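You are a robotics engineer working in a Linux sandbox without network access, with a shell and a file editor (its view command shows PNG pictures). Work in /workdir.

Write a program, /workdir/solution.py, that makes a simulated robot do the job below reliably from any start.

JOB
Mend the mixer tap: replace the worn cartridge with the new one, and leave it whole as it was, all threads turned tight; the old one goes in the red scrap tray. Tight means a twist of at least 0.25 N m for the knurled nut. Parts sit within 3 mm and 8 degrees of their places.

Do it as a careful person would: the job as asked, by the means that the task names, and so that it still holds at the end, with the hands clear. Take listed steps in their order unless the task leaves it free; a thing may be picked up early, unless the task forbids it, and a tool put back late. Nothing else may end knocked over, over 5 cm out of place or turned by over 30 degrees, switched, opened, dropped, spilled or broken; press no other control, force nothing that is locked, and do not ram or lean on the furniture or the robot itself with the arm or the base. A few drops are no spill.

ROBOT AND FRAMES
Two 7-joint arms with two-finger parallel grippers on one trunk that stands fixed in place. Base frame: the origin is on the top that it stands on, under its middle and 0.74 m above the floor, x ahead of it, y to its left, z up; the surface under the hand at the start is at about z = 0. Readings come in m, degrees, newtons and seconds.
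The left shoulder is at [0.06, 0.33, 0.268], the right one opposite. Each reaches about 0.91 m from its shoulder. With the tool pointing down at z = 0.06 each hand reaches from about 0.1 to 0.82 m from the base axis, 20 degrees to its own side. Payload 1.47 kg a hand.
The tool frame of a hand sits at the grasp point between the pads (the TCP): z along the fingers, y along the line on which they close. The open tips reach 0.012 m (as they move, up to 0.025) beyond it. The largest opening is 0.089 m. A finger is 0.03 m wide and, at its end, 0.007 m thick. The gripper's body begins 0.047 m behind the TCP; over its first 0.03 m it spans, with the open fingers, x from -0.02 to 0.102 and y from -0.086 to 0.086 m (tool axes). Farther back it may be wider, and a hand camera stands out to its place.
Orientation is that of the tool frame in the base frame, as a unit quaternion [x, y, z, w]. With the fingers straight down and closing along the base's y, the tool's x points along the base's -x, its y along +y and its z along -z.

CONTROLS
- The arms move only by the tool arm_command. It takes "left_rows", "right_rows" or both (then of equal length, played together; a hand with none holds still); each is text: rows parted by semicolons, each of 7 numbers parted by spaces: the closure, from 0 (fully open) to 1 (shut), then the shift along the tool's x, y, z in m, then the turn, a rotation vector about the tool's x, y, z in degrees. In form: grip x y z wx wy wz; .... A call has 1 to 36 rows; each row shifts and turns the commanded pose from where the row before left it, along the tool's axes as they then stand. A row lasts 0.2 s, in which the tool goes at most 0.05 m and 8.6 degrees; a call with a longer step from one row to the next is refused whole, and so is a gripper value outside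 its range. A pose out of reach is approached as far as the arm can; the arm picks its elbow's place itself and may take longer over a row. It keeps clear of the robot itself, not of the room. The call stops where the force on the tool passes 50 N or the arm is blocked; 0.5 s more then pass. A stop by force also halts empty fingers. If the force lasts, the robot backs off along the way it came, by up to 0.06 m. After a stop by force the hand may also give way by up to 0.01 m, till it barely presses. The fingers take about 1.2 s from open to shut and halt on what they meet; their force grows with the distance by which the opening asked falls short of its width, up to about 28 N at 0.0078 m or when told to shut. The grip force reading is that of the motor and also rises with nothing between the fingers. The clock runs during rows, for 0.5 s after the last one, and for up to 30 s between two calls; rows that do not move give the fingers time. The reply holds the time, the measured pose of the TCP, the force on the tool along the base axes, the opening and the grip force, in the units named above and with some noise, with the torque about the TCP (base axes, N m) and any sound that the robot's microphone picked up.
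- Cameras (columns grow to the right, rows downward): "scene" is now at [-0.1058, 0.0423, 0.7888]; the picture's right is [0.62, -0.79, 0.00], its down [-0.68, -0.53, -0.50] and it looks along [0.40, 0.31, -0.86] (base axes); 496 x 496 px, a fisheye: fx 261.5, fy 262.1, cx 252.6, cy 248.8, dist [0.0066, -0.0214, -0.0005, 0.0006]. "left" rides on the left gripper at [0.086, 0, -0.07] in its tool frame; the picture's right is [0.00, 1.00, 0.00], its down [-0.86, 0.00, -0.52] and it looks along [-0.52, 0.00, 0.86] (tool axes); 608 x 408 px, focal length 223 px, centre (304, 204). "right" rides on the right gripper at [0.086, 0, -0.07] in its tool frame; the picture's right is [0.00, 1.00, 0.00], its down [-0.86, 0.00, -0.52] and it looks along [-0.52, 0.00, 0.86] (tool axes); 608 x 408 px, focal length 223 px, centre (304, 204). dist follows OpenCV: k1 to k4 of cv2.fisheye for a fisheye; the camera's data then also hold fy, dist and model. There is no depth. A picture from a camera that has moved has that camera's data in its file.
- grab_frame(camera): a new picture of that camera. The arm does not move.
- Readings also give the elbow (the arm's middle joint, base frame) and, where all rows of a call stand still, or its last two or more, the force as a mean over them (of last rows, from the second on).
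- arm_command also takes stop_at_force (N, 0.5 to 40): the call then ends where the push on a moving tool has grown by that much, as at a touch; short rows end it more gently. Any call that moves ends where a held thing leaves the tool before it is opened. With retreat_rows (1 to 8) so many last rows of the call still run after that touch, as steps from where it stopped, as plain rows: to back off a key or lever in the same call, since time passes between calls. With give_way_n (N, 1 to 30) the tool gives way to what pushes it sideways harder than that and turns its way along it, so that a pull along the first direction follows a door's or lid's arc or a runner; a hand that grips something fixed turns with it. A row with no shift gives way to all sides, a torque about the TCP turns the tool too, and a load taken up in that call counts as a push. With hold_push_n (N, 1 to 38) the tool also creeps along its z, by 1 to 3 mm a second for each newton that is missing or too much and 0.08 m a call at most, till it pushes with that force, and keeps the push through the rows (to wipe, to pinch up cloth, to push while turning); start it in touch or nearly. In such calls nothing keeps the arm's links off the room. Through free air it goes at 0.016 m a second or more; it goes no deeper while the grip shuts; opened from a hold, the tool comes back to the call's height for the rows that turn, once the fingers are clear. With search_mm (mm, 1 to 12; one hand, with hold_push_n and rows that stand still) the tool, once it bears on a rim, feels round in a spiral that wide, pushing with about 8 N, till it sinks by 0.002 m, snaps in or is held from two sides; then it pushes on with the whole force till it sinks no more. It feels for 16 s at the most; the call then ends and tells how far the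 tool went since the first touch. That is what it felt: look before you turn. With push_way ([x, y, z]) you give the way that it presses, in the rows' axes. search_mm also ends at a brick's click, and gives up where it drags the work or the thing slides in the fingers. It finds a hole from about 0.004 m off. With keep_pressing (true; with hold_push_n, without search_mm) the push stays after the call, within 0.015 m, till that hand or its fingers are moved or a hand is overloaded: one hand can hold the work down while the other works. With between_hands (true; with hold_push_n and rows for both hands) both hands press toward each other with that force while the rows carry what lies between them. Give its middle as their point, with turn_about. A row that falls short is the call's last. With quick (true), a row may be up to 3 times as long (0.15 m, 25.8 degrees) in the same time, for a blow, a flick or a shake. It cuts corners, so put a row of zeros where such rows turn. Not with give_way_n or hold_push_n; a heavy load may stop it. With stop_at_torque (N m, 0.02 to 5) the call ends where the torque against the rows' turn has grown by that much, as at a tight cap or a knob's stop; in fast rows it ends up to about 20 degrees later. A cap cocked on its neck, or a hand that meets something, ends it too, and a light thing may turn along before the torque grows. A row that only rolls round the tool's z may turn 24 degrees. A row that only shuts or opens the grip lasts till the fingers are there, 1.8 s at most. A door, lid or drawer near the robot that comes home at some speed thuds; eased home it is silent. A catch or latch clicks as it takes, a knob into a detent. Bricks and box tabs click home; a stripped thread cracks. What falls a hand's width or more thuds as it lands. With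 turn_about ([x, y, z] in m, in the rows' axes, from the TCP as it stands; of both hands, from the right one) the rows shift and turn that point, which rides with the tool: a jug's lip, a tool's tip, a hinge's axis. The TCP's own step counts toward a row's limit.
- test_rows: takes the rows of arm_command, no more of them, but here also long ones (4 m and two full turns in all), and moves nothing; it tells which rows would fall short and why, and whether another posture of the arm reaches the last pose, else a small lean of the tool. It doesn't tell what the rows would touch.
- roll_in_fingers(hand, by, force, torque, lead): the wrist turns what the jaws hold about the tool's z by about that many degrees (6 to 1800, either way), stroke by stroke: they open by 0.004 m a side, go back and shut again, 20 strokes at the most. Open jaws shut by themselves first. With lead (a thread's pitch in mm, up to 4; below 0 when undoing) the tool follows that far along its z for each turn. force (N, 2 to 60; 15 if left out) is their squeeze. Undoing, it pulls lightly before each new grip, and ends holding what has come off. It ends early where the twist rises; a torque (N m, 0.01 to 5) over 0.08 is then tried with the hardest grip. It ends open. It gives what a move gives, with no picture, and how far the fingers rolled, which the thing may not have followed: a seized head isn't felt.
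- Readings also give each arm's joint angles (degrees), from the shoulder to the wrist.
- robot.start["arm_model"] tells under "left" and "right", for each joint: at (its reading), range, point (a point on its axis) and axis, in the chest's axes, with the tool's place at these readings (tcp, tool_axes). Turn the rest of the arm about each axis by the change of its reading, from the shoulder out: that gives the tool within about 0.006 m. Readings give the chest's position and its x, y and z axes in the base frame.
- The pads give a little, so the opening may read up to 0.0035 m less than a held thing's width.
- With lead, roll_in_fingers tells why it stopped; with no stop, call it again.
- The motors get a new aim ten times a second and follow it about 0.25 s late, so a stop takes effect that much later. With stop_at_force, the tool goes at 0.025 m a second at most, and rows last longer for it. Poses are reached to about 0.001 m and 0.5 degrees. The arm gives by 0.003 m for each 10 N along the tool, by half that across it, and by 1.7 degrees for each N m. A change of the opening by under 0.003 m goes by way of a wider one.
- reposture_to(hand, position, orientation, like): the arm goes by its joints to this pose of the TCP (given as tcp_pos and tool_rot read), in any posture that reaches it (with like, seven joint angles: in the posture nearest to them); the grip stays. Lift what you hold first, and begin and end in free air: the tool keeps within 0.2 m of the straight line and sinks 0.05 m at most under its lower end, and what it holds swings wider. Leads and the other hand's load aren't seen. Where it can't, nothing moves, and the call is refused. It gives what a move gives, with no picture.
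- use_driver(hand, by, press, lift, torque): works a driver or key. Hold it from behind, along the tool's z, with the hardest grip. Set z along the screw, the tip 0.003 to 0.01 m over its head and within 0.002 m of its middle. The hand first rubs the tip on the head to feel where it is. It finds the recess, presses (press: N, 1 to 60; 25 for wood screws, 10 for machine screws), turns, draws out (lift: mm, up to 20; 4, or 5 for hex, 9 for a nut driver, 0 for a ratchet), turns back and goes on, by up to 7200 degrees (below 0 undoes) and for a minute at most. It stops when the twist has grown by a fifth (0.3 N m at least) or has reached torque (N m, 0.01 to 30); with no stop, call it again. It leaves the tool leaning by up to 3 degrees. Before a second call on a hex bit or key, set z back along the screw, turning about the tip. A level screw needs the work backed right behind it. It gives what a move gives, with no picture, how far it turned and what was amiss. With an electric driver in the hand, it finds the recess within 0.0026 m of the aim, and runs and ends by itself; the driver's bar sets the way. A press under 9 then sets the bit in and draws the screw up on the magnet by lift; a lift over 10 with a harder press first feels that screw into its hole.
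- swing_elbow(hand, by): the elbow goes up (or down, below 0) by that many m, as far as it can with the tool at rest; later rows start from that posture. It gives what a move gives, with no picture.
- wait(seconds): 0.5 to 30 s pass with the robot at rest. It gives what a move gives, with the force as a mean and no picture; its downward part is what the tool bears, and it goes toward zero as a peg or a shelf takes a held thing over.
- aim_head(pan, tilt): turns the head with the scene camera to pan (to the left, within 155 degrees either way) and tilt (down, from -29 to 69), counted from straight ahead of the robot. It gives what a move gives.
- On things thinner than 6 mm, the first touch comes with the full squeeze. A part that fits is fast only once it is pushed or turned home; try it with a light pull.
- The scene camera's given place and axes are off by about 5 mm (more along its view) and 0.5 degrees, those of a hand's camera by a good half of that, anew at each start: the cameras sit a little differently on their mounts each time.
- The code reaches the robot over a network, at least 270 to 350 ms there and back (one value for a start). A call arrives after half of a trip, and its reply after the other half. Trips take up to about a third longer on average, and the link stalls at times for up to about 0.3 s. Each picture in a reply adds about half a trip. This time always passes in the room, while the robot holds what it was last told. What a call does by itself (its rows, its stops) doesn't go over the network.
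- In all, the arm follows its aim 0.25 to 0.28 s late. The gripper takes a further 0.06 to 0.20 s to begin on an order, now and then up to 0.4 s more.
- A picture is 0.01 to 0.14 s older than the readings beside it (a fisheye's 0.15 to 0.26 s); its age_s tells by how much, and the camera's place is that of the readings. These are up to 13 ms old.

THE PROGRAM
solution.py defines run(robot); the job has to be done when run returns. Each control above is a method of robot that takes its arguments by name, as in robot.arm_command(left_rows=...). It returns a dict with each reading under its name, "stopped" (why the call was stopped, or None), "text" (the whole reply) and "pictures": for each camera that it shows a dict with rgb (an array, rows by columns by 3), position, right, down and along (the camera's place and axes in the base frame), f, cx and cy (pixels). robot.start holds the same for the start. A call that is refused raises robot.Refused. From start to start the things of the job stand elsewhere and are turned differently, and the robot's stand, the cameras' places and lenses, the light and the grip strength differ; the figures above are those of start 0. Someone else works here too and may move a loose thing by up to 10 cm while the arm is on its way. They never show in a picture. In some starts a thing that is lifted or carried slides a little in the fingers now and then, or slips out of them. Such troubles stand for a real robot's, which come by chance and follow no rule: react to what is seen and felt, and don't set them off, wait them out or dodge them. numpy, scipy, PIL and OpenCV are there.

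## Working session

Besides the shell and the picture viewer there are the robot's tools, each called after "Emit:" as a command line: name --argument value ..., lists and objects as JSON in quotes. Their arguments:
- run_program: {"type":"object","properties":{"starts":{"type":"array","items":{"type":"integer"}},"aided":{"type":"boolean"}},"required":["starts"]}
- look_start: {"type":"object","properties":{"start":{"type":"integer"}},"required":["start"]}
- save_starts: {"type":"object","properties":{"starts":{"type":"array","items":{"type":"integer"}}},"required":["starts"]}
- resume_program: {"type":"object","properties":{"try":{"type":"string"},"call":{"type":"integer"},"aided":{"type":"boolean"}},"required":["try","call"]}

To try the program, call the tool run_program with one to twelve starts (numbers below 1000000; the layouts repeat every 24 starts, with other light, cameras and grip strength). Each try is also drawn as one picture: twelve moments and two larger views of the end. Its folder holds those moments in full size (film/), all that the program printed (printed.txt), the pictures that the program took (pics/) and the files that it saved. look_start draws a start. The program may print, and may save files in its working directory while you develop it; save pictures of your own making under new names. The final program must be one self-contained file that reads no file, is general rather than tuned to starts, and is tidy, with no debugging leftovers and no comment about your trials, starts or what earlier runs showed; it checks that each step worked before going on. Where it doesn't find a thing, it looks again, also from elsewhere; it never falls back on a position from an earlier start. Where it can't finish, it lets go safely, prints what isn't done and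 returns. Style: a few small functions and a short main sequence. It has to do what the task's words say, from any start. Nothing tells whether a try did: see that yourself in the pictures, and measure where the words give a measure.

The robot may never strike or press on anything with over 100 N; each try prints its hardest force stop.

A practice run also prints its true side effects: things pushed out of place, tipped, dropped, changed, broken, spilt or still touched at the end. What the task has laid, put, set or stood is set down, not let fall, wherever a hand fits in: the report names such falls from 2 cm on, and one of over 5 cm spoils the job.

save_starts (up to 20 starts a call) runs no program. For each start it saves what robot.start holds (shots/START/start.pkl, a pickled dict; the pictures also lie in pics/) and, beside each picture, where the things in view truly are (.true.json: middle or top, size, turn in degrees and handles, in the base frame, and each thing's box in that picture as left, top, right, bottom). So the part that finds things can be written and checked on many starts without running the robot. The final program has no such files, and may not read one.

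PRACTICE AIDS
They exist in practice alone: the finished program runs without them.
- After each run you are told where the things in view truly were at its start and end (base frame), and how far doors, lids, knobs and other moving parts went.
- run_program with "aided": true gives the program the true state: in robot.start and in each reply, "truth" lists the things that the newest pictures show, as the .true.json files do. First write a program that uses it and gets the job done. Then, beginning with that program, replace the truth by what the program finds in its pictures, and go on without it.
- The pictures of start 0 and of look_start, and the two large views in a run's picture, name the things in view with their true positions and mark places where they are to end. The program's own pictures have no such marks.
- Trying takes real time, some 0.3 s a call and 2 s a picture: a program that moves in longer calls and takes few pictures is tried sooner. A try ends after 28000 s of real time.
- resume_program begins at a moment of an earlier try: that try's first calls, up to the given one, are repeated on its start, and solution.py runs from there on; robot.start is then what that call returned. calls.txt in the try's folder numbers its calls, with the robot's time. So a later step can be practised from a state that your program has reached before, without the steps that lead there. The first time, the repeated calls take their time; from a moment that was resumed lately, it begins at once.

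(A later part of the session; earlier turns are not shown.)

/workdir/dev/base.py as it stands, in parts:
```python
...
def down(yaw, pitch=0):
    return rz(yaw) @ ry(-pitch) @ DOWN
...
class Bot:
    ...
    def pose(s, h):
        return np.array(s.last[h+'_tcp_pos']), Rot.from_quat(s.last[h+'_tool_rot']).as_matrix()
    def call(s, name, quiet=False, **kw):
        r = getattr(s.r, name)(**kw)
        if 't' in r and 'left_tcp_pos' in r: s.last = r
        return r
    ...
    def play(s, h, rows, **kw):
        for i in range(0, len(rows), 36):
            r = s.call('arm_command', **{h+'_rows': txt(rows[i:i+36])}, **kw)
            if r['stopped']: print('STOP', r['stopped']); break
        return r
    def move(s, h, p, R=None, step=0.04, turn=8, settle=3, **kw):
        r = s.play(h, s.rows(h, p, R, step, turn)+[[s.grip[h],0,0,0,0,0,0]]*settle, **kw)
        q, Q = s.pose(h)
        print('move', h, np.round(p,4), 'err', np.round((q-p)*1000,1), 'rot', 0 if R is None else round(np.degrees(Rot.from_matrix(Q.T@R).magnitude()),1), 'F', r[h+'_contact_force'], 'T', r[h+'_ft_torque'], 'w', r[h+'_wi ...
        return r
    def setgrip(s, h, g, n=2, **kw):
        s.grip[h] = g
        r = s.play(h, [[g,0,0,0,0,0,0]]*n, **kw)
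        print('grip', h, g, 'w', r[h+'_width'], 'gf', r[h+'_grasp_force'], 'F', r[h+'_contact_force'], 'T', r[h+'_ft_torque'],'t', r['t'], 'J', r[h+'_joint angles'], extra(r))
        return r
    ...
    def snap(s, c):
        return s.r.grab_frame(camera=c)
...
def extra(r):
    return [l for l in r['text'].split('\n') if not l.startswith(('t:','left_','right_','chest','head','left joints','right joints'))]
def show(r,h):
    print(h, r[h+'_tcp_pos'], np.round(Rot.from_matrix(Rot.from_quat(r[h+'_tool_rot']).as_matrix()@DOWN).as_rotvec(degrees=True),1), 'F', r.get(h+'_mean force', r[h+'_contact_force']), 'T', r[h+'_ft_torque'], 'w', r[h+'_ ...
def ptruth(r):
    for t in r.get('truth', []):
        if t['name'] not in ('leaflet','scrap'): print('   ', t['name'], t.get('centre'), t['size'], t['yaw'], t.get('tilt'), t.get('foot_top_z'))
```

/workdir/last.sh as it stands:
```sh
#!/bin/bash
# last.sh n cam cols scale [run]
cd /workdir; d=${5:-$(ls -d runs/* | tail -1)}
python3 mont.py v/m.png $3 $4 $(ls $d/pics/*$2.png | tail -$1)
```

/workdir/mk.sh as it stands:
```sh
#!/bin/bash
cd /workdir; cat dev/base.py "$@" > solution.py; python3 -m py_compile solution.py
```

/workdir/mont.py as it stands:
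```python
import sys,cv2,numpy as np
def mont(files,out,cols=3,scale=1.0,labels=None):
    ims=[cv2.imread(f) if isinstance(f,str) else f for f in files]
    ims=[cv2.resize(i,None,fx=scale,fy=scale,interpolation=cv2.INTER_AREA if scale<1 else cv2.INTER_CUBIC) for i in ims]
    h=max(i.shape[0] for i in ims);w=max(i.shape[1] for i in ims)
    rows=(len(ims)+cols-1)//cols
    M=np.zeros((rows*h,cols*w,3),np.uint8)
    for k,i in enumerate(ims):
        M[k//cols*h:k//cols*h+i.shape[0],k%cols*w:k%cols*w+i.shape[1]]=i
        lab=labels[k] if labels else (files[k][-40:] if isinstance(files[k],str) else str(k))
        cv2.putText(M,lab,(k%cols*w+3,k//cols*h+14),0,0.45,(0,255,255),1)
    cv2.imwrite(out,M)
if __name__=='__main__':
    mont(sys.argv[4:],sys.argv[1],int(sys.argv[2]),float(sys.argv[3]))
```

View /workdir/v/m.png

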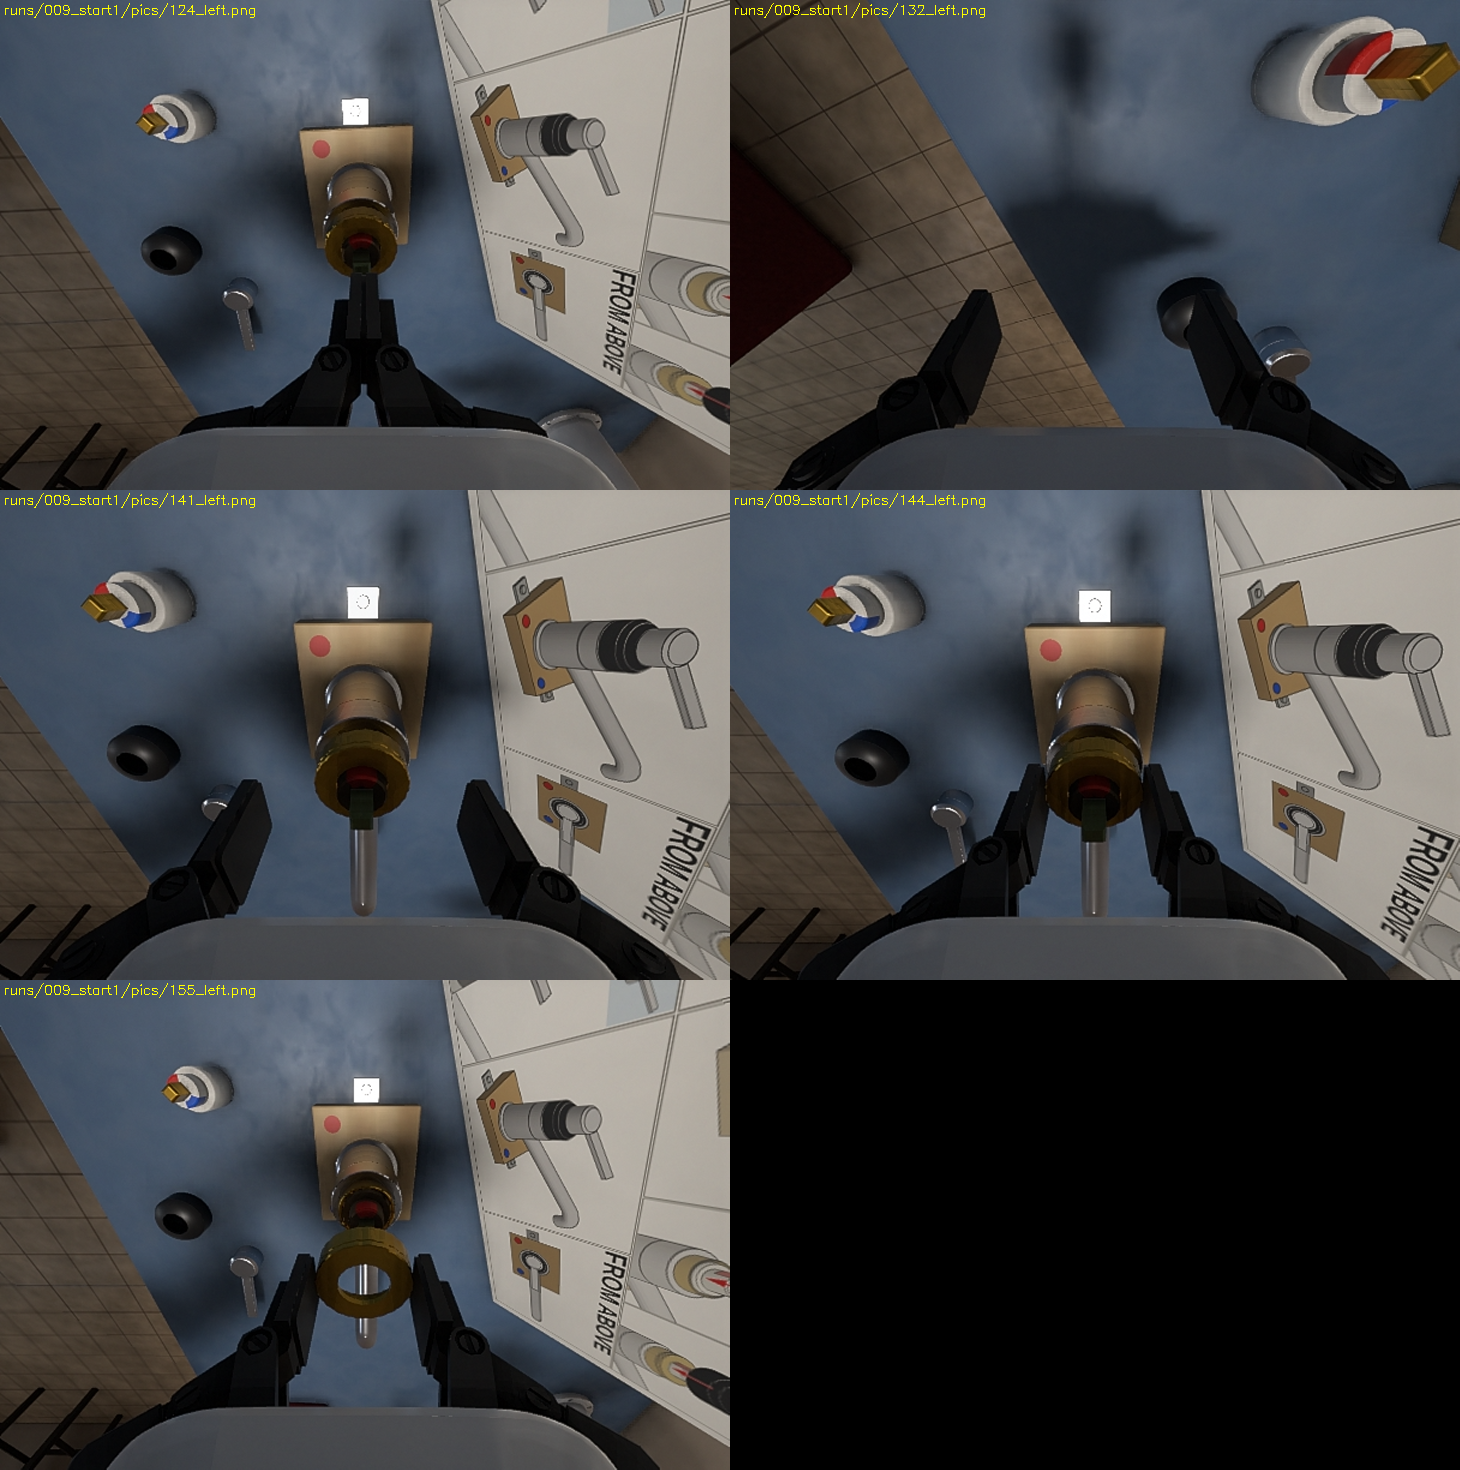

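```bash
cd /workdir; cat > dev/e7.py <<'E'
def run(robot):
    b = Bot(robot); h='left'
    p0,R0=b.pose(h)
    Z=[0,0,0,0,0,0,0]
    def err(r):
        q,Q=b.pose(h); return np.round((q-p0)*1000,1), np.round(Rot.from_matrix(Q@R0.T).as_rotvec(degrees=True),1)
    for k in range(2): print('zero',*err(b.play(h,[Z])))
    for p,y,settle,step in (([0.58,0.065,0.25],60,0,0.04),([0.58,0.065,0.2],60,0,0.04),([0.45,0.25,0.2],120,3,0.04),([0.45,0.25,0.08],120,3,0.04),([0.5,0.3,0.2],180,8,0.04),([0.58,0.065,0.25],180,8,0.04),([0.58,0.065,0.2],180,0,0.01),([0.58,0.065,0.25],180,3,0.01),([0.58,0.065,0.2],180,0,0.004),([0.585,0.065,0.2],180,0,0.004),([0.585,0.07,0.2],180,2,0.004)):
        rows=b.rows(h,p,down(y),step,8,p0,R0)
        p0,R0=np.array(p),down(y)
        print(p,y,settle,step,*err(b.play(h,rows+[Z]*settle)))
        print('    wait',*err(b.call('wait',seconds=0.5)))
        for k in range(3): print('    zero',*err(b.play(h,[Z])))
E
./mk.sh dev/e7.py
```

```text
(no output)
```

Emit:
run_program --starts '[1]'

```text
start 1: the program ran to its end; ended at 79 s after 57 calls; force stops 0; side effects: none; picture: runs/010_start1/film.png
truly, at the start (base frame, m): new cartridge middle [0.654, 0.209, 0.035], turned -145.0 degrees; tap handle middle [0.548, 0.065, 0.15], turned -180.0 degrees; trim dome middle [0.58, 0.065, 0.117], turned 180.0 degrees; scrap top [0.02, 0.195, 0.004], turned 176.0 degrees; leaflet middle [0.606, -0.14, 0.133], turned -160.0 degrees
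truly, at the end (base frame, m): new cartridge middle [0.654, 0.209, 0.035], turned -145.0 degrees; tap handle middle [0.548, 0.065, 0.15], turned -180.0 degrees; trim dome middle [0.58, 0.065, 0.117], turned 180.0 degrees; scrap top [0.02, 0.195, 0.004], turned 176.0 degrees; leaflet middle [0.606, -0.14, 0.133], turned -160.0 degrees
4 -0.9] [-0.1  0.1  0.3]
    zero [ 0.3  0.3 -0.9] [-0.1  0.1  0.3]
    zero [ 0.3  0.3 -0.9] [-0.1  0.1  0.3]
    zero [ 0.3  0.3 -0.9] [-0.1  0.1  0.3]
[0.58, 0.065, 0.2] 60 0 0.04 [-1.9 -0.3  0.7] [-0.   0.3  0.1]
    wait [-1.9 -0.3  0.6] [-0.1  0.1  0.2]
    zero [-1.9 -0.3  0.6] [-0.1  0.1  0.2]
    zero [-1.9 -0.3  0.6] [-0.1  0.1  0.2]
    zero [-1.9 -0.3  0.6] [-0.1  0.1  0.2]
[0.45, 0.25, 0.2] 120 3 0.04 [ 0.1 -0.3 -0.1] [ 0.2 -0.1 -0.1]
    wait [ 0.2 -0.4  0. ] [ 0.2 -0.1 -0.1]
    zero [ 0.2 -0.4  0. ] [ 0.2 -0.1 -0.1]
    zero [ 0.2 -0.4  0. ] [ 0.2 -0.1 -0.1]
    zero [ 0.2 -0.4  0. ] [ 0.2 -0.1 -0.1]
[0.45, 0.25, 0.08] 120 3 0.04 [-0.8  0.9  2.9] [-0.1  0.1 -0.1]
    wait [-0.7  0.9  2.9] [-0.1  0.1 -0.1]
    zero [-0.7  0.9  2.9] [-0.1  0.1 -0.1]
    zero [-0.7  0.9  2.9] [-0.1  0.1 -0.1]
    zero [-0.8  0.9  2.9] [-0.1  0.1 -0.1]
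[0.5, 0.3, 0.2] 180 8 0.04 [ 0.3  0.7 -0.2] [0.3 0.1 0.1]
    wait [ 0.3  0.7 -0.2] [0.3 0.1 0.1]
    zero [ 0.3  0.7 -0.2] [0.3 0.1 0.1]
    zero [ 0.3  0.7 -0.2] [0.3 0.1 0.1]
    zero [ 0.3  0.7 -0.2] [0.3 0.1 0.1]
[0.58, 0.065, 0.25] 180 8 0.04 [ 1.2  1.2 -1.8] [ 0.1 -0.   0. ]
    wait [ 1.2  1.1 -1.9] [ 0.1 -0.   0. ]
    zero [ 1.2  1.1 -1.9] [ 0.1 -0.   0. ]
    zero [ 1.2  1.2 -1.9] [ 0.1 -0.   0. ]
    zero [ 1.2  1.2 -1.8] [ 0.1 -0.   0. ]
[0.58, 0.065, 0.2] 180 0 0.01 [ 0.5  0.3 -0.8] [ 0.1 -0.  -0.1]
    wait [ 0.5  0.4 -0.5] [ 0.1 -0.   0. ]
    zero [ 0.6  0.4 -0.5] [ 0.1 -0.   0. ]
    zero [ 0.6  0.4 -0.5] [ 0.1 -0.   0. ]
    zero [ 0.6  0.4 -0.5] [ 0.1 -0.   0. ]
[0.58, 0.065, 0.25] 180 3 0.01 [-0.3  0.  -0.3] [ 0.1 -0.   0. ]
    wait [-0.3  0.  -0.3] [ 0.1 -0.   0. ]
    zero [-0.3  0.  -0.3] [ 0.1 -0.   0. ]
    zero [-0.3  0.  -0.3] [ 0.1 -0.   0. ]
    zero [-0.3  0.  -0.3] [ 0.1 -0.   0. ]
[0.58, 0.065, 0.2] 180 0 0.004 [-0.5  0.1 -1.1] [ 0.1 -0.  -0.1]
    wait [-0.6  0.3 -0.9] [ 0.1 -0.   0. ]
    zero [-0.6  0.3 -0.9] [ 0.1 -0.   0. ]
    zero [-0.6  0.3 -0.9] [ 0.1 -0.   0. ]
    zero [-0.6  0.3 -0.9] [ 0.1 -0.   0. ]
[0.585, 0.065, 0.2] 180 0 0.004 [-0.4  0.1 -1. ] [ 0.1 -0.   0. ]
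    wait [-0.6  0.1 -0.9] [ 0.1 -0.   0. ]
    zero [-0.6  0.1 -0.9] [ 0.1 -0.   0. ]
    zero [-0.6  0.1 -0.9] [ 0.1 -0.   0. ]
    zero [-0.6  0.1 -0.9] [ 0.1 -0.   0. ]
[0.585, 0.07, 0.2] 180 2 0.004 [-0.1  0.3 -1. ] [ 0.1 -0.   0. ]
    wait [-0.1  0.3 -1. ] [ 0.1 -0.   0. ]
    zero [-0.1  0.3 -1. ] [ 0.1 -0.   0. ]
    zero [-0.1  0.3 -1. ] [ 0.1 -0.   0. ]
    zero [-0.1  0.3 -1. ] [ 0.1 -0.   0. ]
```

```bash
cd /workdir; cut -c1-220 $(ls -d runs/* | tail -1)/printed.txt | head -20
```

```text
zero [0. 0. 0.] [0. 0. 0.]
zero [0. 0. 0.] [0. 0. 0.]
[0.58, 0.065, 0.25] 60 0 0.04 [ 0.6  0.3 -0.4] [0.1 0.2 0.4]
    wait [ 0.3  0.4 -0.9] [-0.1  0.1  0.3]
    zero [ 0.3  0.3 -0.9] [-0.1  0.1  0.3]
    zero [ 0.3  0.3 -0.9] [-0.1  0.1  0.3]
    zero [ 0.3  0.3 -0.9] [-0.1  0.1  0.3]
[0.58, 0.065, 0.2] 60 0 0.04 [-1.9 -0.3  0.7] [-0.   0.3  0.1]
    wait [-1.9 -0.3  0.6] [-0.1  0.1  0.2]
    zero [-1.9 -0.3  0.6] [-0.1  0.1  0.2]
    zero [-1.9 -0.3  0.6] [-0.1  0.1  0.2]
    zero [-1.9 -0.3  0.6] [-0.1  0.1  0.2]
[0.45, 0.25, 0.2] 120 3 0.04 [ 0.1 -0.3 -0.1] [ 0.2 -0.1 -0.1]
    wait [ 0.2 -0.4  0. ] [ 0.2 -0.1 -0.1]
    zero [ 0.2 -0.4  0. ] [ 0.2 -0.1 -0.1]
    zero [ 0.2 -0.4  0. ] [ 0.2 -0.1 -0.1]
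    zero [ 0.2 -0.4  0. ] [ 0.2 -0.1 -0.1]
[0.45, 0.25, 0.08] 120 3 0.04 [-0.8  0.9  2.9] [-0.1  0.1 -0.1]
    wait [-0.7  0.9  2.9] [-0.1  0.1 -0.1]
    zero [-0.7  0.9  2.9] [-0.1  0.1 -0.1]
```

```bash
cd /workdir; cat >> dev/base.py <<'E'

def go(b, h, p, R=None, fine=False, step=0.04, **kw):
    """eased move"""
    p0,R0=b.pose(h); p=np.array(p,float)
    if R is None: R=R0
    rv = Rot.from_matrix(R0.T @ R).as_rotvec(degrees=True); d=p-p0
    L=max(np.linalg.norm(d)/step, np.linalg.norm(rv)/8, 1e-6)
    st=[]; rem=L; s=0.1
    while rem>1e-9:
        x=min(s,rem); st.append(x); rem-=x; s=min(1,s*2)
    st=st[::-1]; rows=[]; a=0
    for x in st:
        Ri=R0@Rot.from_rotvec(rv*a,degrees=True).as_matrix()
        rows.append([b.grip[h],*(Ri.T@d*x/L),*(rv*x/L)]); a+=x/L
    r=b.play(h,rows,**kw)
    if fine:
        for k in range(3):
            q,Q=b.pose(h)
            if np.linalg.norm(q-p)<0.0004 and Rot.from_matrix(Q.T@R).magnitude()<np.radians(0.3): break
            r=b.play(h,b.rows(h,p,R,0.001,0.5)+[[b.grip[h],0,0,0,0,0,0]])
    q,Q=b.pose(h)
    print('go',h,np.round(p,4),'err',np.round((q-p)*1000,1),round(np.degrees(Rot.from_matrix(Q.T@R).magnitude()),1),'F',r[h+'_contact_force'],'w',r[h+'_width'],'t',r['t'],'J',r[h+'_joint angles'],extra(r))
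    return r
def setdown(b,h,xy,yaw,w):
    p,R=b.pose(h)
    go(b,h,[p[0],p[1],0.23])
    go(b,h,[*xy,0.23],down(yaw))
    go(b,h,[*xy,w+0.02])
    b.move(h,[*xy,w-0.01],down(yaw),stop_at_force=3,settle=0,step=0.003)
    b.setgrip(h,max(0,1-(b.last[h+'_width']+0.02)/0.089),1)
    b.grip[h]=0
    go(b,h,[*xy,w+0.08])
    ptruth(b.snap(h))
    go(b,h,[*xy,0.23])
def lift(b,h,dz):
    p,R=b.pose(h); return go(b,h,p+[0,0,dz],step=0.015)
def strip(b,h,T):
    go(b,h,T+[0,0,0.23],down(180)); go(b,h,T+[0,0,0.161],down(180),True)
    b.setgrip(h,1,1); lift(b,h,0.04); setdown(b,h,[0.42,0.2],180,0.027)
    go(b,h,T+[0,0,0.23],down(180)); go(b,h,T+[0,0,0.128],down(180),True)
    b.setgrip(h,1,1); lift(b,h,0.06); setdown(b,h,[0.5,0.28],180,0.027)
    go(b,h,T+[0,0,0.23],down(180)); go(b,h,T+[0,0,0.129],down(180),True)
    r=b.call('roll_in_fingers', hand=h, by=-1500, lead=-1.5, force=20); show(r,h)
    b.grip[h]=1
    lift(b,h,0.06); setdown(b,h,[0.4,0.3],180,0.027)
E
cat > dev/e8.py <<'E'
def run(robot):
    b = Bot(robot); h='left'
    T = np.array([0.58,0.065,0])
    go(b,h,[0.45,0.2,0.3],down(90))
    strip(b,h,T)
    go(b,h,T+[0,0,0.23],down(180)); go(b,h,T+[0,0,0.145],down(180),True)
    ptruth(b.snap(h))
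    b.setgrip(h,1,1)
    b.snap(h)
    for k in range(8):
        r=b.play(h,[[1,0,0,-0.002,0,0,0]]+[[1,0,0,0,0,0,0]]*2); show(r,h)
    lift(b,h,0.05)
    ptruth(b.snap(h))
E
./mk.sh dev/e8.py
```

```text
(no output)
```

Emit:
run_program --starts '[1]' --aided true

```text
start 1: the program ran to its end; ended at 179 s after 64 calls; force stops 0; side effects: none; picture: runs/011_start1/film.png
truly, at the start (base frame, m): new cartridge middle [0.654, 0.209, 0.035], turned -145.0 degrees; tap handle middle [0.548, 0.065, 0.15], turned -180.0 degrees; trim dome middle [0.58, 0.065, 0.117], turned 180.0 degrees; scrap top [0.02, 0.195, 0.004], turned 176.0 degrees; leaflet middle [0.606, -0.14, 0.133], turned -160.0 degrees
truly, at the end (base frame, m): new cartridge middle [0.654, 0.209, 0.035], turned -145.0 degrees; tap handle middle [0.388, 0.2, 0.017], turned -180.0 degrees; knurled nut middle [0.58, 0.065, 0.116], turned -107.0 degrees; trim dome middle [0.501, 0.282, 0.014], turned -180.0 degrees; worn cartridge middle [0.58, 0.065, 0.115], turned -180.0 degrees; scrap top [0.02, 0.195, 0.004], turned 176.0 degrees; leaflet middle [0.606, -0.14, 0.133], turned -160.0 degrees
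.048, 0.016] -110.0 0 [0.108, 0.124]
    trim dome [0.501, 0.282, 0.014] [0.054, 0.054, 0.028] -180.0 0 [0.0, 0.028]
    worn cartridge [0.58, 0.065, 0.115] [0.035, 0.035, 0.069] -180.0 0 [0.08, 0.149]
grip left 1 w 0.0465 gf 27.1 F [-0.1, 0.7, 0.0] T [0.01, 0.02, 0.03] t 164.3 J [43.6, 27.7, -19.9, 95.5, 10.6, 58.9, 20.3] []
left [0.5802, 0.0649, 0.1446] [  0.2  -0.2 180. ] F [3.05, -2.11, -2.58] T [-0.02, -0.05, -0.03] w 0.0465 gf 27.1 J7 20.3 t 166.2 None []
left [0.5797, 0.0649, 0.1447] [  0.2   0.  180. ] F [5.08, -1.69, -6.97] T [-0.12, -0.1, -0.05] w 0.0465 gf 27.3 J7 20.2 t 167.7 None []
left [0.5792, 0.0652, 0.1449] [  0.4   0.  179.9] F [3.57, -1.65, -8.44] T [-0.17, -0.09, -0.05] w 0.0464 gf 26.6 J7 20.2 t 169.1 None []
left [0.5792, 0.0652, 0.145] [  0.4  -0.2 179.9] F [5.82, -2.7, -10.98] T [-0.18, -0.12, -0.05] w 0.0464 gf 26.1 J7 20.2 t 170.6 None []
STOP stopped in row 3 (left hand): the held thing left the tool; the commanded pose is now the measured one
left [0.5802, 0.0652, 0.1545] [  0.5  -0.5 179.9] F [3.17, -2.08, -7.53] T [-0.06, -0.01, 0.0] w 0.0242 gf 25.2 J7 20.4 t 172.5 stopped in row 3 (left hand): the held thing left the tool; the commanded pose is now the measured one ['stopped in row 3 (left hand): the held thing left the tool; the commanded pose is now the measured one']
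left [0.5798, 0.0655, 0.1546] [  0.5  -0.2 180. ] F [1.84, -2.48, -0.75] T [-0.13, -0.05, 0.04] w 0.0242 gf 28.2 J7 20.4 t 174.0 None []
left [0.5802, 0.0654, 0.1569] [  0.9  -0.4 180. ] F [-0.97, -1.82, -1.02] T [-0.11, 0.05, -0.01] w 0.0242 gf 27.6 J7 20.4 t 175.4 None []
left [0.5801, 0.0656, 0.1577] [  0.7  -0.4 179.9] F [-0.62, -3.18, -3.92] T [-0.11, -0.01, 0.0] w 0.0242 gf 28.1 J7 20.3 t 176.9 None []
STOP stopped in row 4 (left hand): the held thing left the tool; the commanded pose is now the measured one
go left [0.5801 0.0656 0.2077] err [  1.1   2.4 -22.8] 0.3 F [-0.3, -0.3, 0.4] w 0.0 t 178.4 J [43.0, 25.5, -20.0, 91.7, 9.1, 64.9, 20.9] ['stopped in row 4 (left hand): the held thing left the tool; the commanded pose is now the measured one']
    new cartridge [0.654, 0.209, 0.035] [0.035, 0.035, 0.069] -145.0 0 [0.0, 0.069]
    tap handle [0.388, 0.2, 0.017] [0.099, 0.036, 0.034] -180.0 0 [0.0, 0.034]
    knurled nut [0.58, 0.065, 0.116] [0.048, 0.048, 0.016] -107.0 0 [0.108, 0.124]
    trim dome [0.501, 0.282, 0.014] [0.054, 0.054, 0.028] -180.0 0 [0.0, 0.028]
    worn cartridge [0.58, 0.065, 0.115] [0.035, 0.035, 0.069] -180.0 0 [0.08, 0.149]
```

```bash
cd /workdir; grep -v '^    ' $(ls -d runs/* | tail -1)/printed.txt | cut -c1-200| head -48;  ./last.sh 4 left 2 1.2
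```

```text
go left [0.45 0.2  0.3 ] err [ 0.3  0.7 -0.4] 0.3 F [0.4, -0.9, 0.5] w 0.089 t 3.5 J [59.4, -16.6, -36.0, 118.7, -10.3, 75.2, -62.7] []
go left [0.58  0.065 0.23 ] err [ 0.2 -0.3  0.4] 0.2 F [-0.2, 0.4, -0.3] w 0.089 t 7.2 J [57.0, 26.8, -38.4, 87.0, 17.1, 72.3, 16.4] []
go left [0.58  0.065 0.161] err [ 0.3  0.3 -0.4] 0.2 F [-0.2, -0.3, -0.1] w 0.089 t 13.2 J [56.2, 29.8, -35.9, 94.1, 19.3, 62.4, 14.8] []
grip left 1 w 0.0357 gf 28.5 F [-0.2, -0.4, -0.1] T [0.02, -0.02, 0.03] t 15.3 J [56.4, 29.6, -36.0, 94.3, 19.0, 62.2, 15.1] []
go left [0.58   0.0649 0.2016] err [ 0.1 -0.2 -1.3] 0.0 F [0.2, 0.1, -1.4] w 0.0357 t 17.3 J [56.3, 27.3, -36.5, 90.8, 17.0, 67.3, 16.4] []
go left [0.5801 0.0647 0.23  ] err [0.6 0.7 0.7] 0.1 F [-0.4, -0.8, -1.2] w 0.0357 t 19.0 J [55.8, 26.1, -36.6, 87.4, 15.9, 71.6, 17.1] []
go left [0.42 0.2  0.23] err [-0.7  0.1 -0.5] 0.2 F [-0.2, 0.5, -1.3] w 0.0357 t 21.4 J [61.7, -21.5, -37.8, 133.5, -14.5, 64.6, 32.3] []
go left [0.42  0.2   0.047] err [-0.3 -0.7  0.9] 0.0 F [-0.3, -1.0, -0.9] w 0.0357 t 23.9 J [66.2, 5.9, -45.2, 146.8, 8.3, 29.4, 14.0] []
STOP stopped in row 9 (left hand): the force on the tool changed by as much as was asked; the commanded pose now lies on the row's line, as far along as the tool got
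move left [0.42  0.2   0.017] err [-0.3 -0.2 10. ] rot 0.2 F [-0.1, 0.6, 0.2] T [0.01, 0.0, 0.01] w 0.0357 t 26.6 J [63.7, 10.6, -41.6, 146.8, 15.8, 26.1, 8.4] ["stopped in row 9 (left hand): the forc
grip left 0.37415730337078645 w 0.0564 gf 0.1 F [-0.4, 0.0, 0.6] T [-0.01, 0.01, 0.01] t 28.2 J [63.7, 10.6, -41.5, 146.9, 15.9, 26.1, 8.4] []
go left [0.42  0.2   0.107] err [-0.1  0.1  0.9] 0.0 F [0.2, 0.4, 0.1] w 0.0886 t 30.1 J [65.2, -7.5, -45.6, 144.6, -8.3, 40.9, 26.2] []
go left [0.42 0.2  0.23] err [-0.2  0.4  0. ] 0.0 F [0.1, 0.2, -1.3] w 0.0886 t 32.7 J [63.0, -21.8, -38.9, 133.3, -15.0, 64.8, 32.7] []
go left [0.58  0.065 0.23 ] err [-0.3 -1.7 -0.9] 0.4 F [-0.8, -0.7, -0.9] w 0.0886 t 35.1 J [57.3, 26.9, -38.6, 87.1, 17.4, 72.1, 16.0] []
go left [0.58  0.065 0.128] err [-0.4 -0.9  0.1] 0.5 F [-0.1, 0.2, 0.5] w 0.0886 t 41.4 J [57.4, 32.5, -36.7, 96.5, 21.9, 58.2, 13.1] []
grip left 1 w 0.054 gf 26.5 F [-1.0, 1.5, 0.0] T [0.07, 0.01, 0.0] t 43.8 J [57.3, 32.3, -36.7, 96.7, 22.0, 58.0, 13.0] ['heard: pop']
go left [0.5798 0.0644 0.1882] err [-0.5  0.   0.1] 0.1 F [-0.6, -0.1, -0.7] w 0.054 t 46.0 J [59.0, 28.6, -39.6, 92.3, 19.5, 65.8, 14.6] []
go left [0.5793 0.0644 0.23  ] err [-0.3 -0.1  0.2] 0.0 F [0.3, -0.8, 0.3] w 0.054 t 47.7 J [58.6, 26.6, -40.0, 87.9, 17.6, 71.6, 15.9] []
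go left [0.5  0.28 0.23] err [-0.2 -1.5  0. ] 0.4 F [0.3, -0.3, 0.0] w 0.054 t 50.3 J [59.6, -8.4, -50.6, 122.4, -7.5, 62.9, 12.6] []
go left [0.5   0.28  0.047] err [-0.9  0.  -0.2] 0.3 F [0.5, -0.2, -0.6] w 0.054 t 52.8 J [52.9, 18.8, -45.3, 133.9, 23.2, 34.8, -10.3] []
STOP stopped in row 10 (left hand): the force on the tool changed by as much as was asked; the commanded pose now lies on the row's line, as far along as the tool got
move left [0.5   0.28  0.017] err [0.4 0.9 7.6] rot 0.3 F [-0.3, 0.5, 0.2] T [0.0, -0.01, 0.02] w 0.054 t 55.5 J [49.4, 22.5, -41.3, 133.5, 27.7, 32.2, -13.6] ["stopped in row 10 (left hand): the forc
grip left 0.1685393258426966 w 0.0743 gf 0.1 F [-0.2, -0.1, -0.1] T [0.01, -0.01, 0.0] t 57.0 J [49.0, 22.6, -41.2, 133.1, 27.8, 33.0, -13.8] []
go left [0.5   0.28  0.107] err [-0.9 -1.8 -0.4] 0.2 F [-0.6, 0.6, -0.2] w 0.0888 t 58.8 J [57.4, 8.3, -51.0, 132.4, 9.5, 42.8, -0.3] []
go left [0.5  0.28 0.23] err [ 0.6  0.3 -0.3] 0.0 F [-0.3, -0.5, -0.1] w 0.0888 t 61.4 J [57.6, -7.5, -49.2, 122.0, -6.3, 63.2, 11.5] []
go left [0.58  0.065 0.23 ] err [0.2 0.6 2.2] 0.2 F [0.4, 0.3, -0.6] w 0.0888 t 64.1 J [58.8, 27.5, -41.1, 86.6, 18.5, 73.0, 15.5] []
go left [0.58  0.065 0.129] err [ 0.9  0.2 -0.4] 0.1 F [0.5, 0.8, 0.3] w 0.0888 t 70.1 J [58.6, 33.4, -38.8, 95.8, 23.7, 59.3, 12.1] []
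left [0.5802, 0.0654, 0.1316] [   0.3    0.1 -110.1] F [-0.09, -0.1, -0.06] T [0.01, 0.01, 0.02] w 0.0707 gf 0.1 J7 90.1 t 133.6 None ['fingers rolled: -790.0', 'strokes: 5']
go left [0.5802 0.0654 0.1916] err [-1.1  0.   0.4] 0.1 F [-0.3, 0.1, 0.3] w 0.0002 t 135.8 J [43.5, 24.4, -20.0, 92.2, 8.7, 64.8, 91.4] []
go left [0.5791 0.0654 0.23  ] err [ 1.3  0.9 -1.4] 0.0 F [0.2, 1.0, -0.7] w 0.0002 t 137.5 J [43.2, 23.2, -20.1, 87.9, 8.0, 70.2, 91.7] []
go left [0.4  0.3  0.23] err [-0.6 -0.5  2. ] 0.4 F [-0.2, 0.1, 1.1] w 0.0002 t 140.8 J [37.0, -28.9, -27.8, 140.3, -14.5, 66.4, 18.2] []
go left [0.4   0.3   0.047] err [-0.4 -0.7 -0.9] 0.0 F [-0.3, -0.2, 0.2] w 0.0002 t 143.2 J [39.7, -2.9, -35.1, 155.3, -4.2, 27.1, 8.5] []
STOP stopped in row 10 (left hand): the force on the tool changed by as much as was asked; the commanded pose now lies on the row's line, as far along as the tool got
move left [0.4   0.3   0.017] err [-0.6 -0.1  7.3] rot 0.3 F [0.4, 0.8, 0.1] T [0.01, 0.01, 0.02] w 0.0002 t 146.0 J [40.0, 2.5, -34.2, 155.7, 4.2, 22.2, 1.9] ["stopped in row 10 (left hand): the forc
grip left 0.7730337078651686 w 0.02 gf 0.0 F [0.0, -2.0, 3.5] T [-0.01, 0.02, 0.01] t 147.7 J [40.0, 2.4, -34.2, 155.6, 4.1, 22.3, 2.0] []
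go left [0.4   0.3   0.107] err [ 0.6  0.6 -0.8] 0.3 F [-0.8, 0.5, 0.1] w 0.0888 t 149.5 J [36.2, -15.1, -32.4, 152.6, -11.7, 40.8, 13.7] []
go left [0.4  0.3  0.23] err [-0.1  0.4 -0.9] 0.0 F [-0.2, -0.1, -0.3] w 0.0888 t 152.1 J [35.3, -28.4, -26.9, 140.6, -13.2, 65.6, 16.8] []
go left [0.58  0.065 0.23 ] err [ 1.  -3.1 -0.5] 0.3 F [0.4, -0.5, -0.1] w 0.0888 t 154.9 J [42.1, 23.8, -18.6, 86.5, 7.8, 71.2, 22.4] []
go left [0.58  0.065 0.145] err [ 0.3  0.  -0.5] 0.3 F [-0.2, -0.8, 0.5] w 0.0888 t 161.2 J [43.6, 27.7, -19.9, 95.5, 10.6, 58.9, 20.3] []
grip left 1 w 0.0465 gf 27.1 F [-0.1, 0.7, 0.0] T [0.01, 0.02, 0.03] t 164.3 J [43.6, 27.7, -19.9, 95.5, 10.6, 58.9, 20.3] []
left [0.5802, 0.0649, 0.1446] [  0.2  -0.2 180. ] F [3.05, -2.11, -2.58] T [-0.02, -0.05, -0.03] w 0.0465 gf 27.1 J7 20.3 t 166.2 None []
left [0.5797, 0.0649, 0.1447] [  0.2   0.  180. ] F [5.08, -1.69, -6.97] T [-0.12, -0.1, -0.05] w 0.0465 gf 27.3 J7 20.2 t 167.7 None []
left [0.5792, 0.0652, 0.1449] [  0.4   0.  179.9] F [3.57, -1.65, -8.44] T [-0.17, -0.09, -0.05] w 0.0464 gf 26.6 J7 20.2 t 169.1 None []
left [0.5792, 0.0652, 0.145] [  0.4  -0.2 179.9] F [5.82, -2.7, -10.98] T [-0.18, -0.12, -0.05] w 0.0464 gf 26.1 J7 20.2 t 170.6 None []
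STOP stopped in row 3 (left hand): the held thing left the tool; the commanded pose is now the measured one
left [0.5802, 0.0652, 0.1545] [  0.5  -0.5 179.9] F [3.17, -2.08, -7.53] T [-0.06, -0.01, 0.0] w 0.0242 gf 25.2 J7 20.4 t 172.5 stopped in row 3 (left hand): the held thing left the tool; the commande
left [0.5798, 0.0655, 0.1546] [  0.5  -0.2 180. ] F [1.84, -2.48, -0.75] T [-0.13, -0.05, 0.04] w 0.0242 gf 28.2 J7 20.4 t 174.0 None []
left [0.5802, 0.0654, 0.1569] [  0.9  -0.4 180. ] F [-0.97, -1.82, -1.02] T [-0.11, 0.05, -0.01] w 0.0242 gf 27.6 J7 20.4 t 175.4 None []
```

View /workdir/v/m.png

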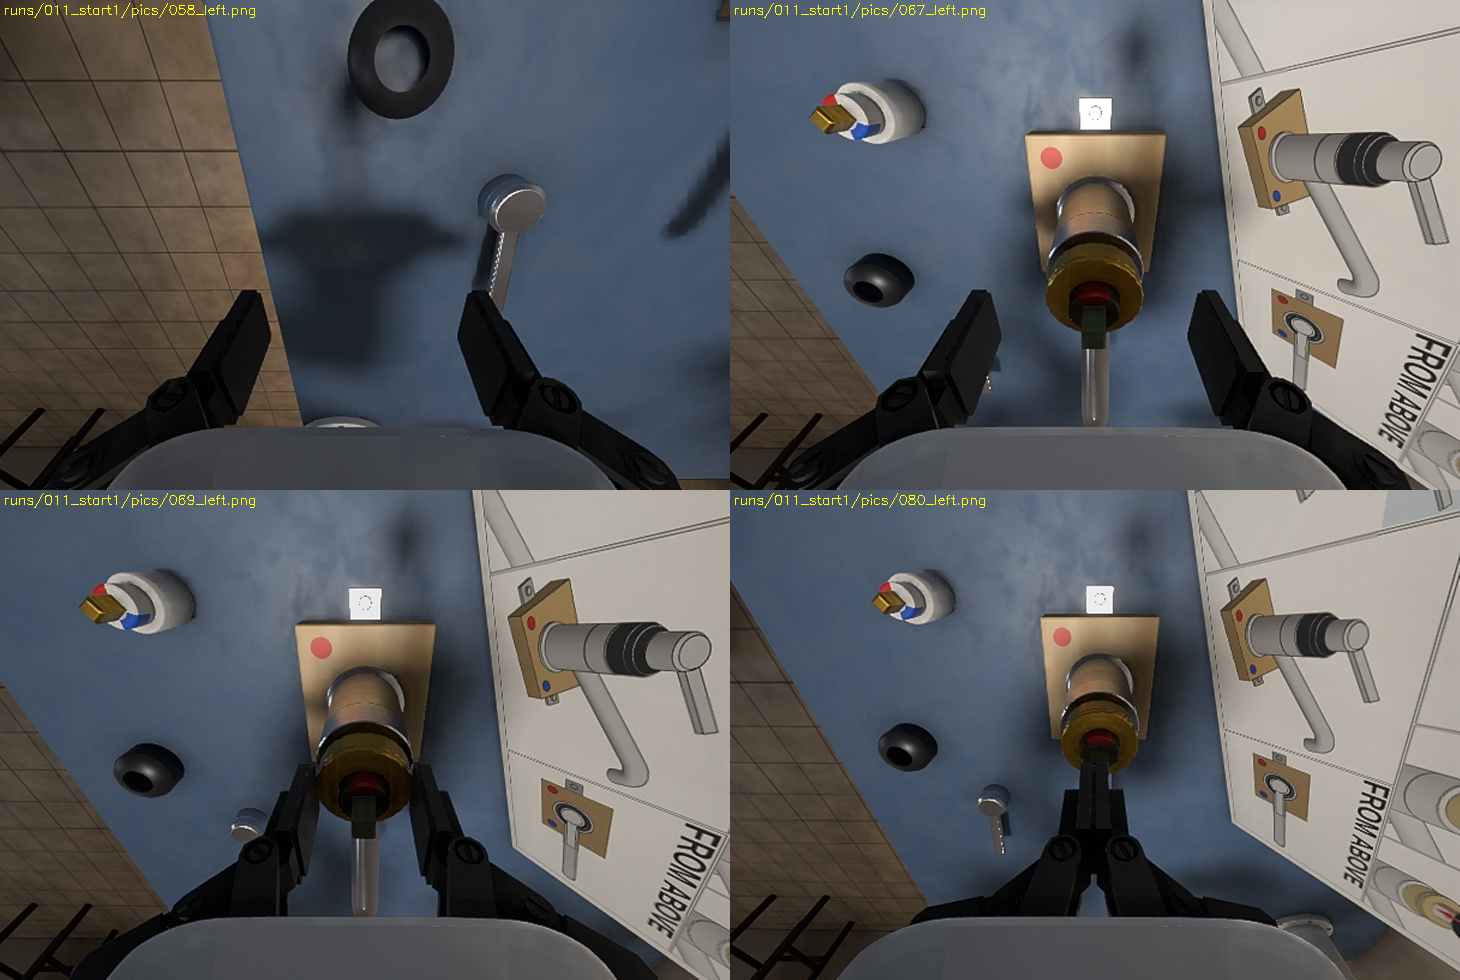

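```bash
cd /workdir; for d in runs/0{05,07,08,09,10,11}*; do echo $d $(stat -c '%y' $d/solution.py | cut -c12-19) $(stat -c '%y' $d/printed.txt| cut -c12-19) $(stat -c '%y' $d/film.png| cut -c12-19); done; ls -l --time-style=full-iso runs/011_start1/pics/*.png | awk '{print $7,$9}'; grep -n roll runs/011_start1/calls.txt
cat > dev/e9.py <<'E'
def run(robot):
    b = Bot(robot); h='left'
    T = np.array([0.58,0.065,0])
    for k in range(3):
        r=b.call('roll_in_fingers', hand=h, by=-700, lead=-1.5, force=20); show(r,h)
        if r['stopped']: break
    b.grip[h]=1
    lift(b,h,0.06); b.snap(h); setdown(b,h,[0.4,0.3],180,0.027)
    go(b,h,T+[0,0,0.23],down(180)); go(b,h,T+[0,0,0.143],down(180),True)
    ptruth(b.snap(h))
    b.setgrip(h,1,1)
    b.snap(h)
    for k in range(6):
        r=b.play(h,[[1,0,0,-0.002,0,0,0]]+[[1,0,0,0,0,0,0]]*2); show(r,h)
    lift(b,h,0.05)
    ptruth(b.snap(h))
E
./mk.sh dev/e9.py
```

```text
runs/005_start1 18:49:14 18:50:19 00:00:00
runs/007_start1 18:54:34 18:56:36 00:00:00
runs/008_start1 19:01:31 19:04:20 00:00:00
runs/009_start1 19:05:28 19:07:56 00:00:00
runs/010_start1 19:09:18 19:10:40 00:00:00
runs/011_start1 19:12:16 19:15:51 00:00:00
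00:00:00.000000000 runs/011_start1/pics/000_left.png
00:00:00.000000000 runs/011_start1/pics/000_right.png
00:00:00.000000000 runs/011_start1/pics/000_scene.png
00:00:00.000000000 runs/011_start1/pics/019_left.png
00:00:00.000000000 runs/011_start1/pics/039_left.png
00:00:00.000000000 runs/011_start1/pics/058_left.png
00:00:00.000000000 runs/011_start1/pics/067_left.png
00:00:00.000000000 runs/011_start1/pics/069_left.png
00:00:00.000000000 runs/011_start1/pics/080_left.png
37:37 133.6 s roll_in_fingers
```

Emit:
resume_program --try "011_start1" --call 37 --aided true

```text
start 1: the program ran to its end; ended at 302 s after 28 calls; force stops 0; side effects: mt worn is still touched; picture: runs/012_start1/film.png
truly, at the start (base frame, m): new cartridge middle [0.654, 0.209, 0.035], turned -145.0 degrees; tap handle middle [0.548, 0.065, 0.15], turned -180.0 degrees; trim dome middle [0.58, 0.065, 0.117], turned 180.0 degrees; scrap top [0.02, 0.195, 0.004], turned 176.0 degrees; leaflet middle [0.606, -0.14, 0.133], turned -160.0 degrees
truly, at the end (base frame, m): new cartridge middle [0.654, 0.209, 0.035], turned -145.0 degrees; tap handle middle [0.388, 0.2, 0.017], turned -180.0 degrees; knurled nut middle [0.401, 0.299, 0.008], turned -162.0 degrees; trim dome middle [0.501, 0.282, 0.014], turned 180.0 degrees; worn cartridge middle [0.58, 0.066, 0.177], turned 180.0 degrees; scrap top [0.02, 0.195, 0.004], turned 176.0 degrees; leaflet middle [0.606, -0.14, 0.133], turned -160.0 degrees
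] [0.048, 0.048, 0.016] -162.0 0 [0.0, 0.016]
    trim dome [0.501, 0.282, 0.014] [0.054, 0.054, 0.028] 180.0 0 [0.0, 0.028]
    red scrap tray [0.02, 0.195, 0.015] [0.13, 0.1, 0.03] 176.0 0 [0.0, 0.03]
go left [0.4  0.3  0.23] err [ 1.4  0.5 -0.7] 0.0 F [0.2, -0.1, 0.4] w 0.0885 t 278.4 J [36.0, -28.4, -27.4, 140.5, -13.9, 65.6, 17.4] []
go left [0.58  0.065 0.23 ] err [ 0.   0.1 -1. ] 0.3 F [0.6, 0.6, 0.8] w 0.0885 t 281.3 J [42.7, 23.4, -19.6, 87.3, 8.0, 70.8, 21.9] []
go left [0.58  0.065 0.143] err [ 0.2 -0.3 -0.3] 0.3 F [0.2, 0.4, 1.0] w 0.0885 t 287.3 J [43.8, 27.8, -20.2, 95.8, 11.1, 58.4, 19.9] []
    new cartridge [0.654, 0.209, 0.035] [0.035, 0.035, 0.069] -145.0 0 [0.0, 0.069]
    tap handle [0.388, 0.2, 0.017] [0.099, 0.036, 0.034] -180.0 0 [0.0, 0.034]
    knurled nut [0.401, 0.299, 0.008] [0.048, 0.048, 0.016] -162.0 0 [0.0, 0.016]
    trim dome [0.501, 0.282, 0.014] [0.054, 0.054, 0.028] 180.0 0 [0.0, 0.028]
    worn cartridge [0.58, 0.065, 0.115] [0.035, 0.035, 0.069] 180.0 0 [0.08, 0.149]
grip left 1 w 0.0241 gf 27.9 F [0.0, -0.2, -0.7] T [0.04, 0.0, 0.0] t 290.4 J [43.8, 27.8, -20.2, 95.8, 11.1, 58.4, 19.9] []
left [0.5802, 0.0645, 0.1445] [  0.2   0.4 180. ] F [0.31, 0.27, -0.75] T [0.0, 0.0, 0.01] w 0.0241 gf 28.2 J7 19.9 t 292.4 None []
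left [0.5808, 0.065, 0.1473] [  0.2   0.4 180. ] F [-1.04, 0.77, -0.15] T [-0.01, 0.06, -0.01] w 0.0241 gf 27.9 J7 19.9 t 293.9 None []
left [0.5808, 0.065, 0.1493] [  0.2   0.4 180. ] F [-0.36, 0.0, -0.72] T [0.0, -0.02, -0.03] w 0.0241 gf 27.9 J7 19.9 t 295.3 None []
left [0.5807, 0.0651, 0.1509] [  0.2   0.4 180. ] F [-0.43, 0.21, -0.88] T [0.0, 0.0, -0.01] w 0.0241 gf 28.2 J7 20.0 t 296.8 None []
left [0.5805, 0.0652, 0.1536] [  0.2   0.4 180. ] F [0.21, -0.25, -0.46] T [0.03, 0.0, -0.01] w 0.0241 gf 28.0 J7 20.0 t 298.2 None []
left [0.5804, 0.0651, 0.155] [  0.2   0.4 180. ] F [-0.02, -0.15, -0.9] T [0.0, 0.0, 0.01] w 0.0241 gf 27.5 J7 20.1 t 299.7 None []
go left [0.5804 0.0651 0.205 ] err [-0.6  0.2  0.3] 0.0 F [-0.1, 0.4, -0.2] w 0.0241 t 301.8 J [43.6, 24.1, -20.5, 90.6, 9.2, 67.0, 21.1] []
    new cartridge [0.654, 0.209, 0.035] [0.035, 0.035, 0.069] -145.0 0 [0.0, 0.069]
    tap handle [0.388, 0.2, 0.017] [0.099, 0.036, 0.034] -180.0 0 [0.0, 0.034]
    knurled nut [0.401, 0.299, 0.008] [0.048, 0.048, 0.016] -162.0 0 [0.0, 0.016]
    trim dome [0.501, 0.282, 0.014] [0.054, 0.054, 0.028] 180.0 0 [0.0, 0.028]
    worn cartridge [0.58, 0.066, 0.177] [0.035, 0.035, 0.069] 180.0 0 [0.143, 0.212]
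```

```bash
cd /workdir; grep -v '^    ' $(ls -d runs/* | tail -1)/printed.txt | cut -c1-200| head -16;  ./last.sh 5 left 2 1.2
```

```text
left [0.58, 0.0648, 0.1339] [ 0.1 -0.4 48.7] F [-0.01, 0.02, 0.12] T [-0.01, 0.01, 0.01] w 0.0703 gf 0.0 J7 -95.4 t 214.8 None ['fingers rolled: -699.0', 'strokes: 7']
left [0.5801, 0.0641, 0.1421] [  0.4   0.  -42.1] F [0.0, -0.2, -0.6] T [0.03, -0.02, 0.03] w 0.0476 gf 26.6 J7 158.8 t 258.4 it has come off its thread and is still held ['fingers rolled: -452.0', 's
go left [0.5801 0.0641 0.2021] err [0.1 0.2 0.7] 0.0 F [0.3, 0.1, 0.0] w 0.0476 t 260.6 J [43.1, 24.3, -19.5, 90.5, 8.2, 66.6, 159.8] []
go left [0.5802 0.0643 0.23  ] err [-0.6 -0.4 -0.2] 0.1 F [0.6, -0.1, -0.4] w 0.0476 t 262.6 J [43.0, 23.3, -19.7, 87.4, 7.8, 70.7, 160.2] []
go left [0.4  0.3  0.23] err [-0.7  0.6 -1.3] 0.3 F [1.1, -1.3, 0.9] w 0.0476 t 267.4 J [37.2, -29.1, -28.5, 140.9, -14.6, 65.7, 17.9] []
go left [0.4   0.3   0.047] err [ 0.  -0.3  1.8] 0.3 F [1.1, 0.5, -0.3] w 0.0476 t 269.9 J [40.3, -3.6, -36.0, 155.4, -4.6, 27.4, 8.5] []
STOP stopped in row 9 (left hand): the force on the tool changed by as much as was asked; the commanded pose now lies on the row's line, as far along as the tool got
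move left [0.4   0.3   0.017] err [ 0.4 -1.4 10.2] rot 0.2 F [-1.6, -0.1, 1.1] T [0.03, 0.0, 0.01] w 0.0476 t 272.5 J [41.1, 2.0, -35.2, 155.5, 3.0, 22.7, 3.2] ["stopped in row 9 (left hand): the forc
grip left 0.24044943820224707 w 0.0676 gf 0.1 F [-0.1, 0.3, -0.4] T [0.01, 0.0, -0.02] t 273.9 J [41.1, 2.1, -35.2, 155.5, 3.0, 22.7, 3.2] []
go left [0.4   0.3   0.107] err [-0.7  0.9  0.9] 0.0 F [0.0, -0.7, -0.1] w 0.0885 t 275.8 J [36.8, -15.8, -32.9, 152.8, -13.0, 41.1, 14.9] []
go left [0.4  0.3  0.23] err [ 1.4  0.5 -0.7] 0.0 F [0.2, -0.1, 0.4] w 0.0885 t 278.4 J [36.0, -28.4, -27.4, 140.5, -13.9, 65.6, 17.4] []
go left [0.58  0.065 0.23 ] err [ 0.   0.1 -1. ] 0.3 F [0.6, 0.6, 0.8] w 0.0885 t 281.3 J [42.7, 23.4, -19.6, 87.3, 8.0, 70.8, 21.9] []
go left [0.58  0.065 0.143] err [ 0.2 -0.3 -0.3] 0.3 F [0.2, 0.4, 1.0] w 0.0885 t 287.3 J [43.8, 27.8, -20.2, 95.8, 11.1, 58.4, 19.9] []
grip left 1 w 0.0241 gf 27.9 F [0.0, -0.2, -0.7] T [0.04, 0.0, 0.0] t 290.4 J [43.8, 27.8, -20.2, 95.8, 11.1, 58.4, 19.9] []
left [0.5802, 0.0645, 0.1445] [  0.2   0.4 180. ] F [0.31, 0.27, -0.75] T [0.0, 0.0, 0.01] w 0.0241 gf 28.2 J7 19.9 t 292.4 None []
left [0.5808, 0.065, 0.1473] [  0.2   0.4 180. ] F [-1.04, 0.77, -0.15] T [-0.01, 0.06, -0.01] w 0.0241 gf 27.9 J7 19.9 t 293.9 None []
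```

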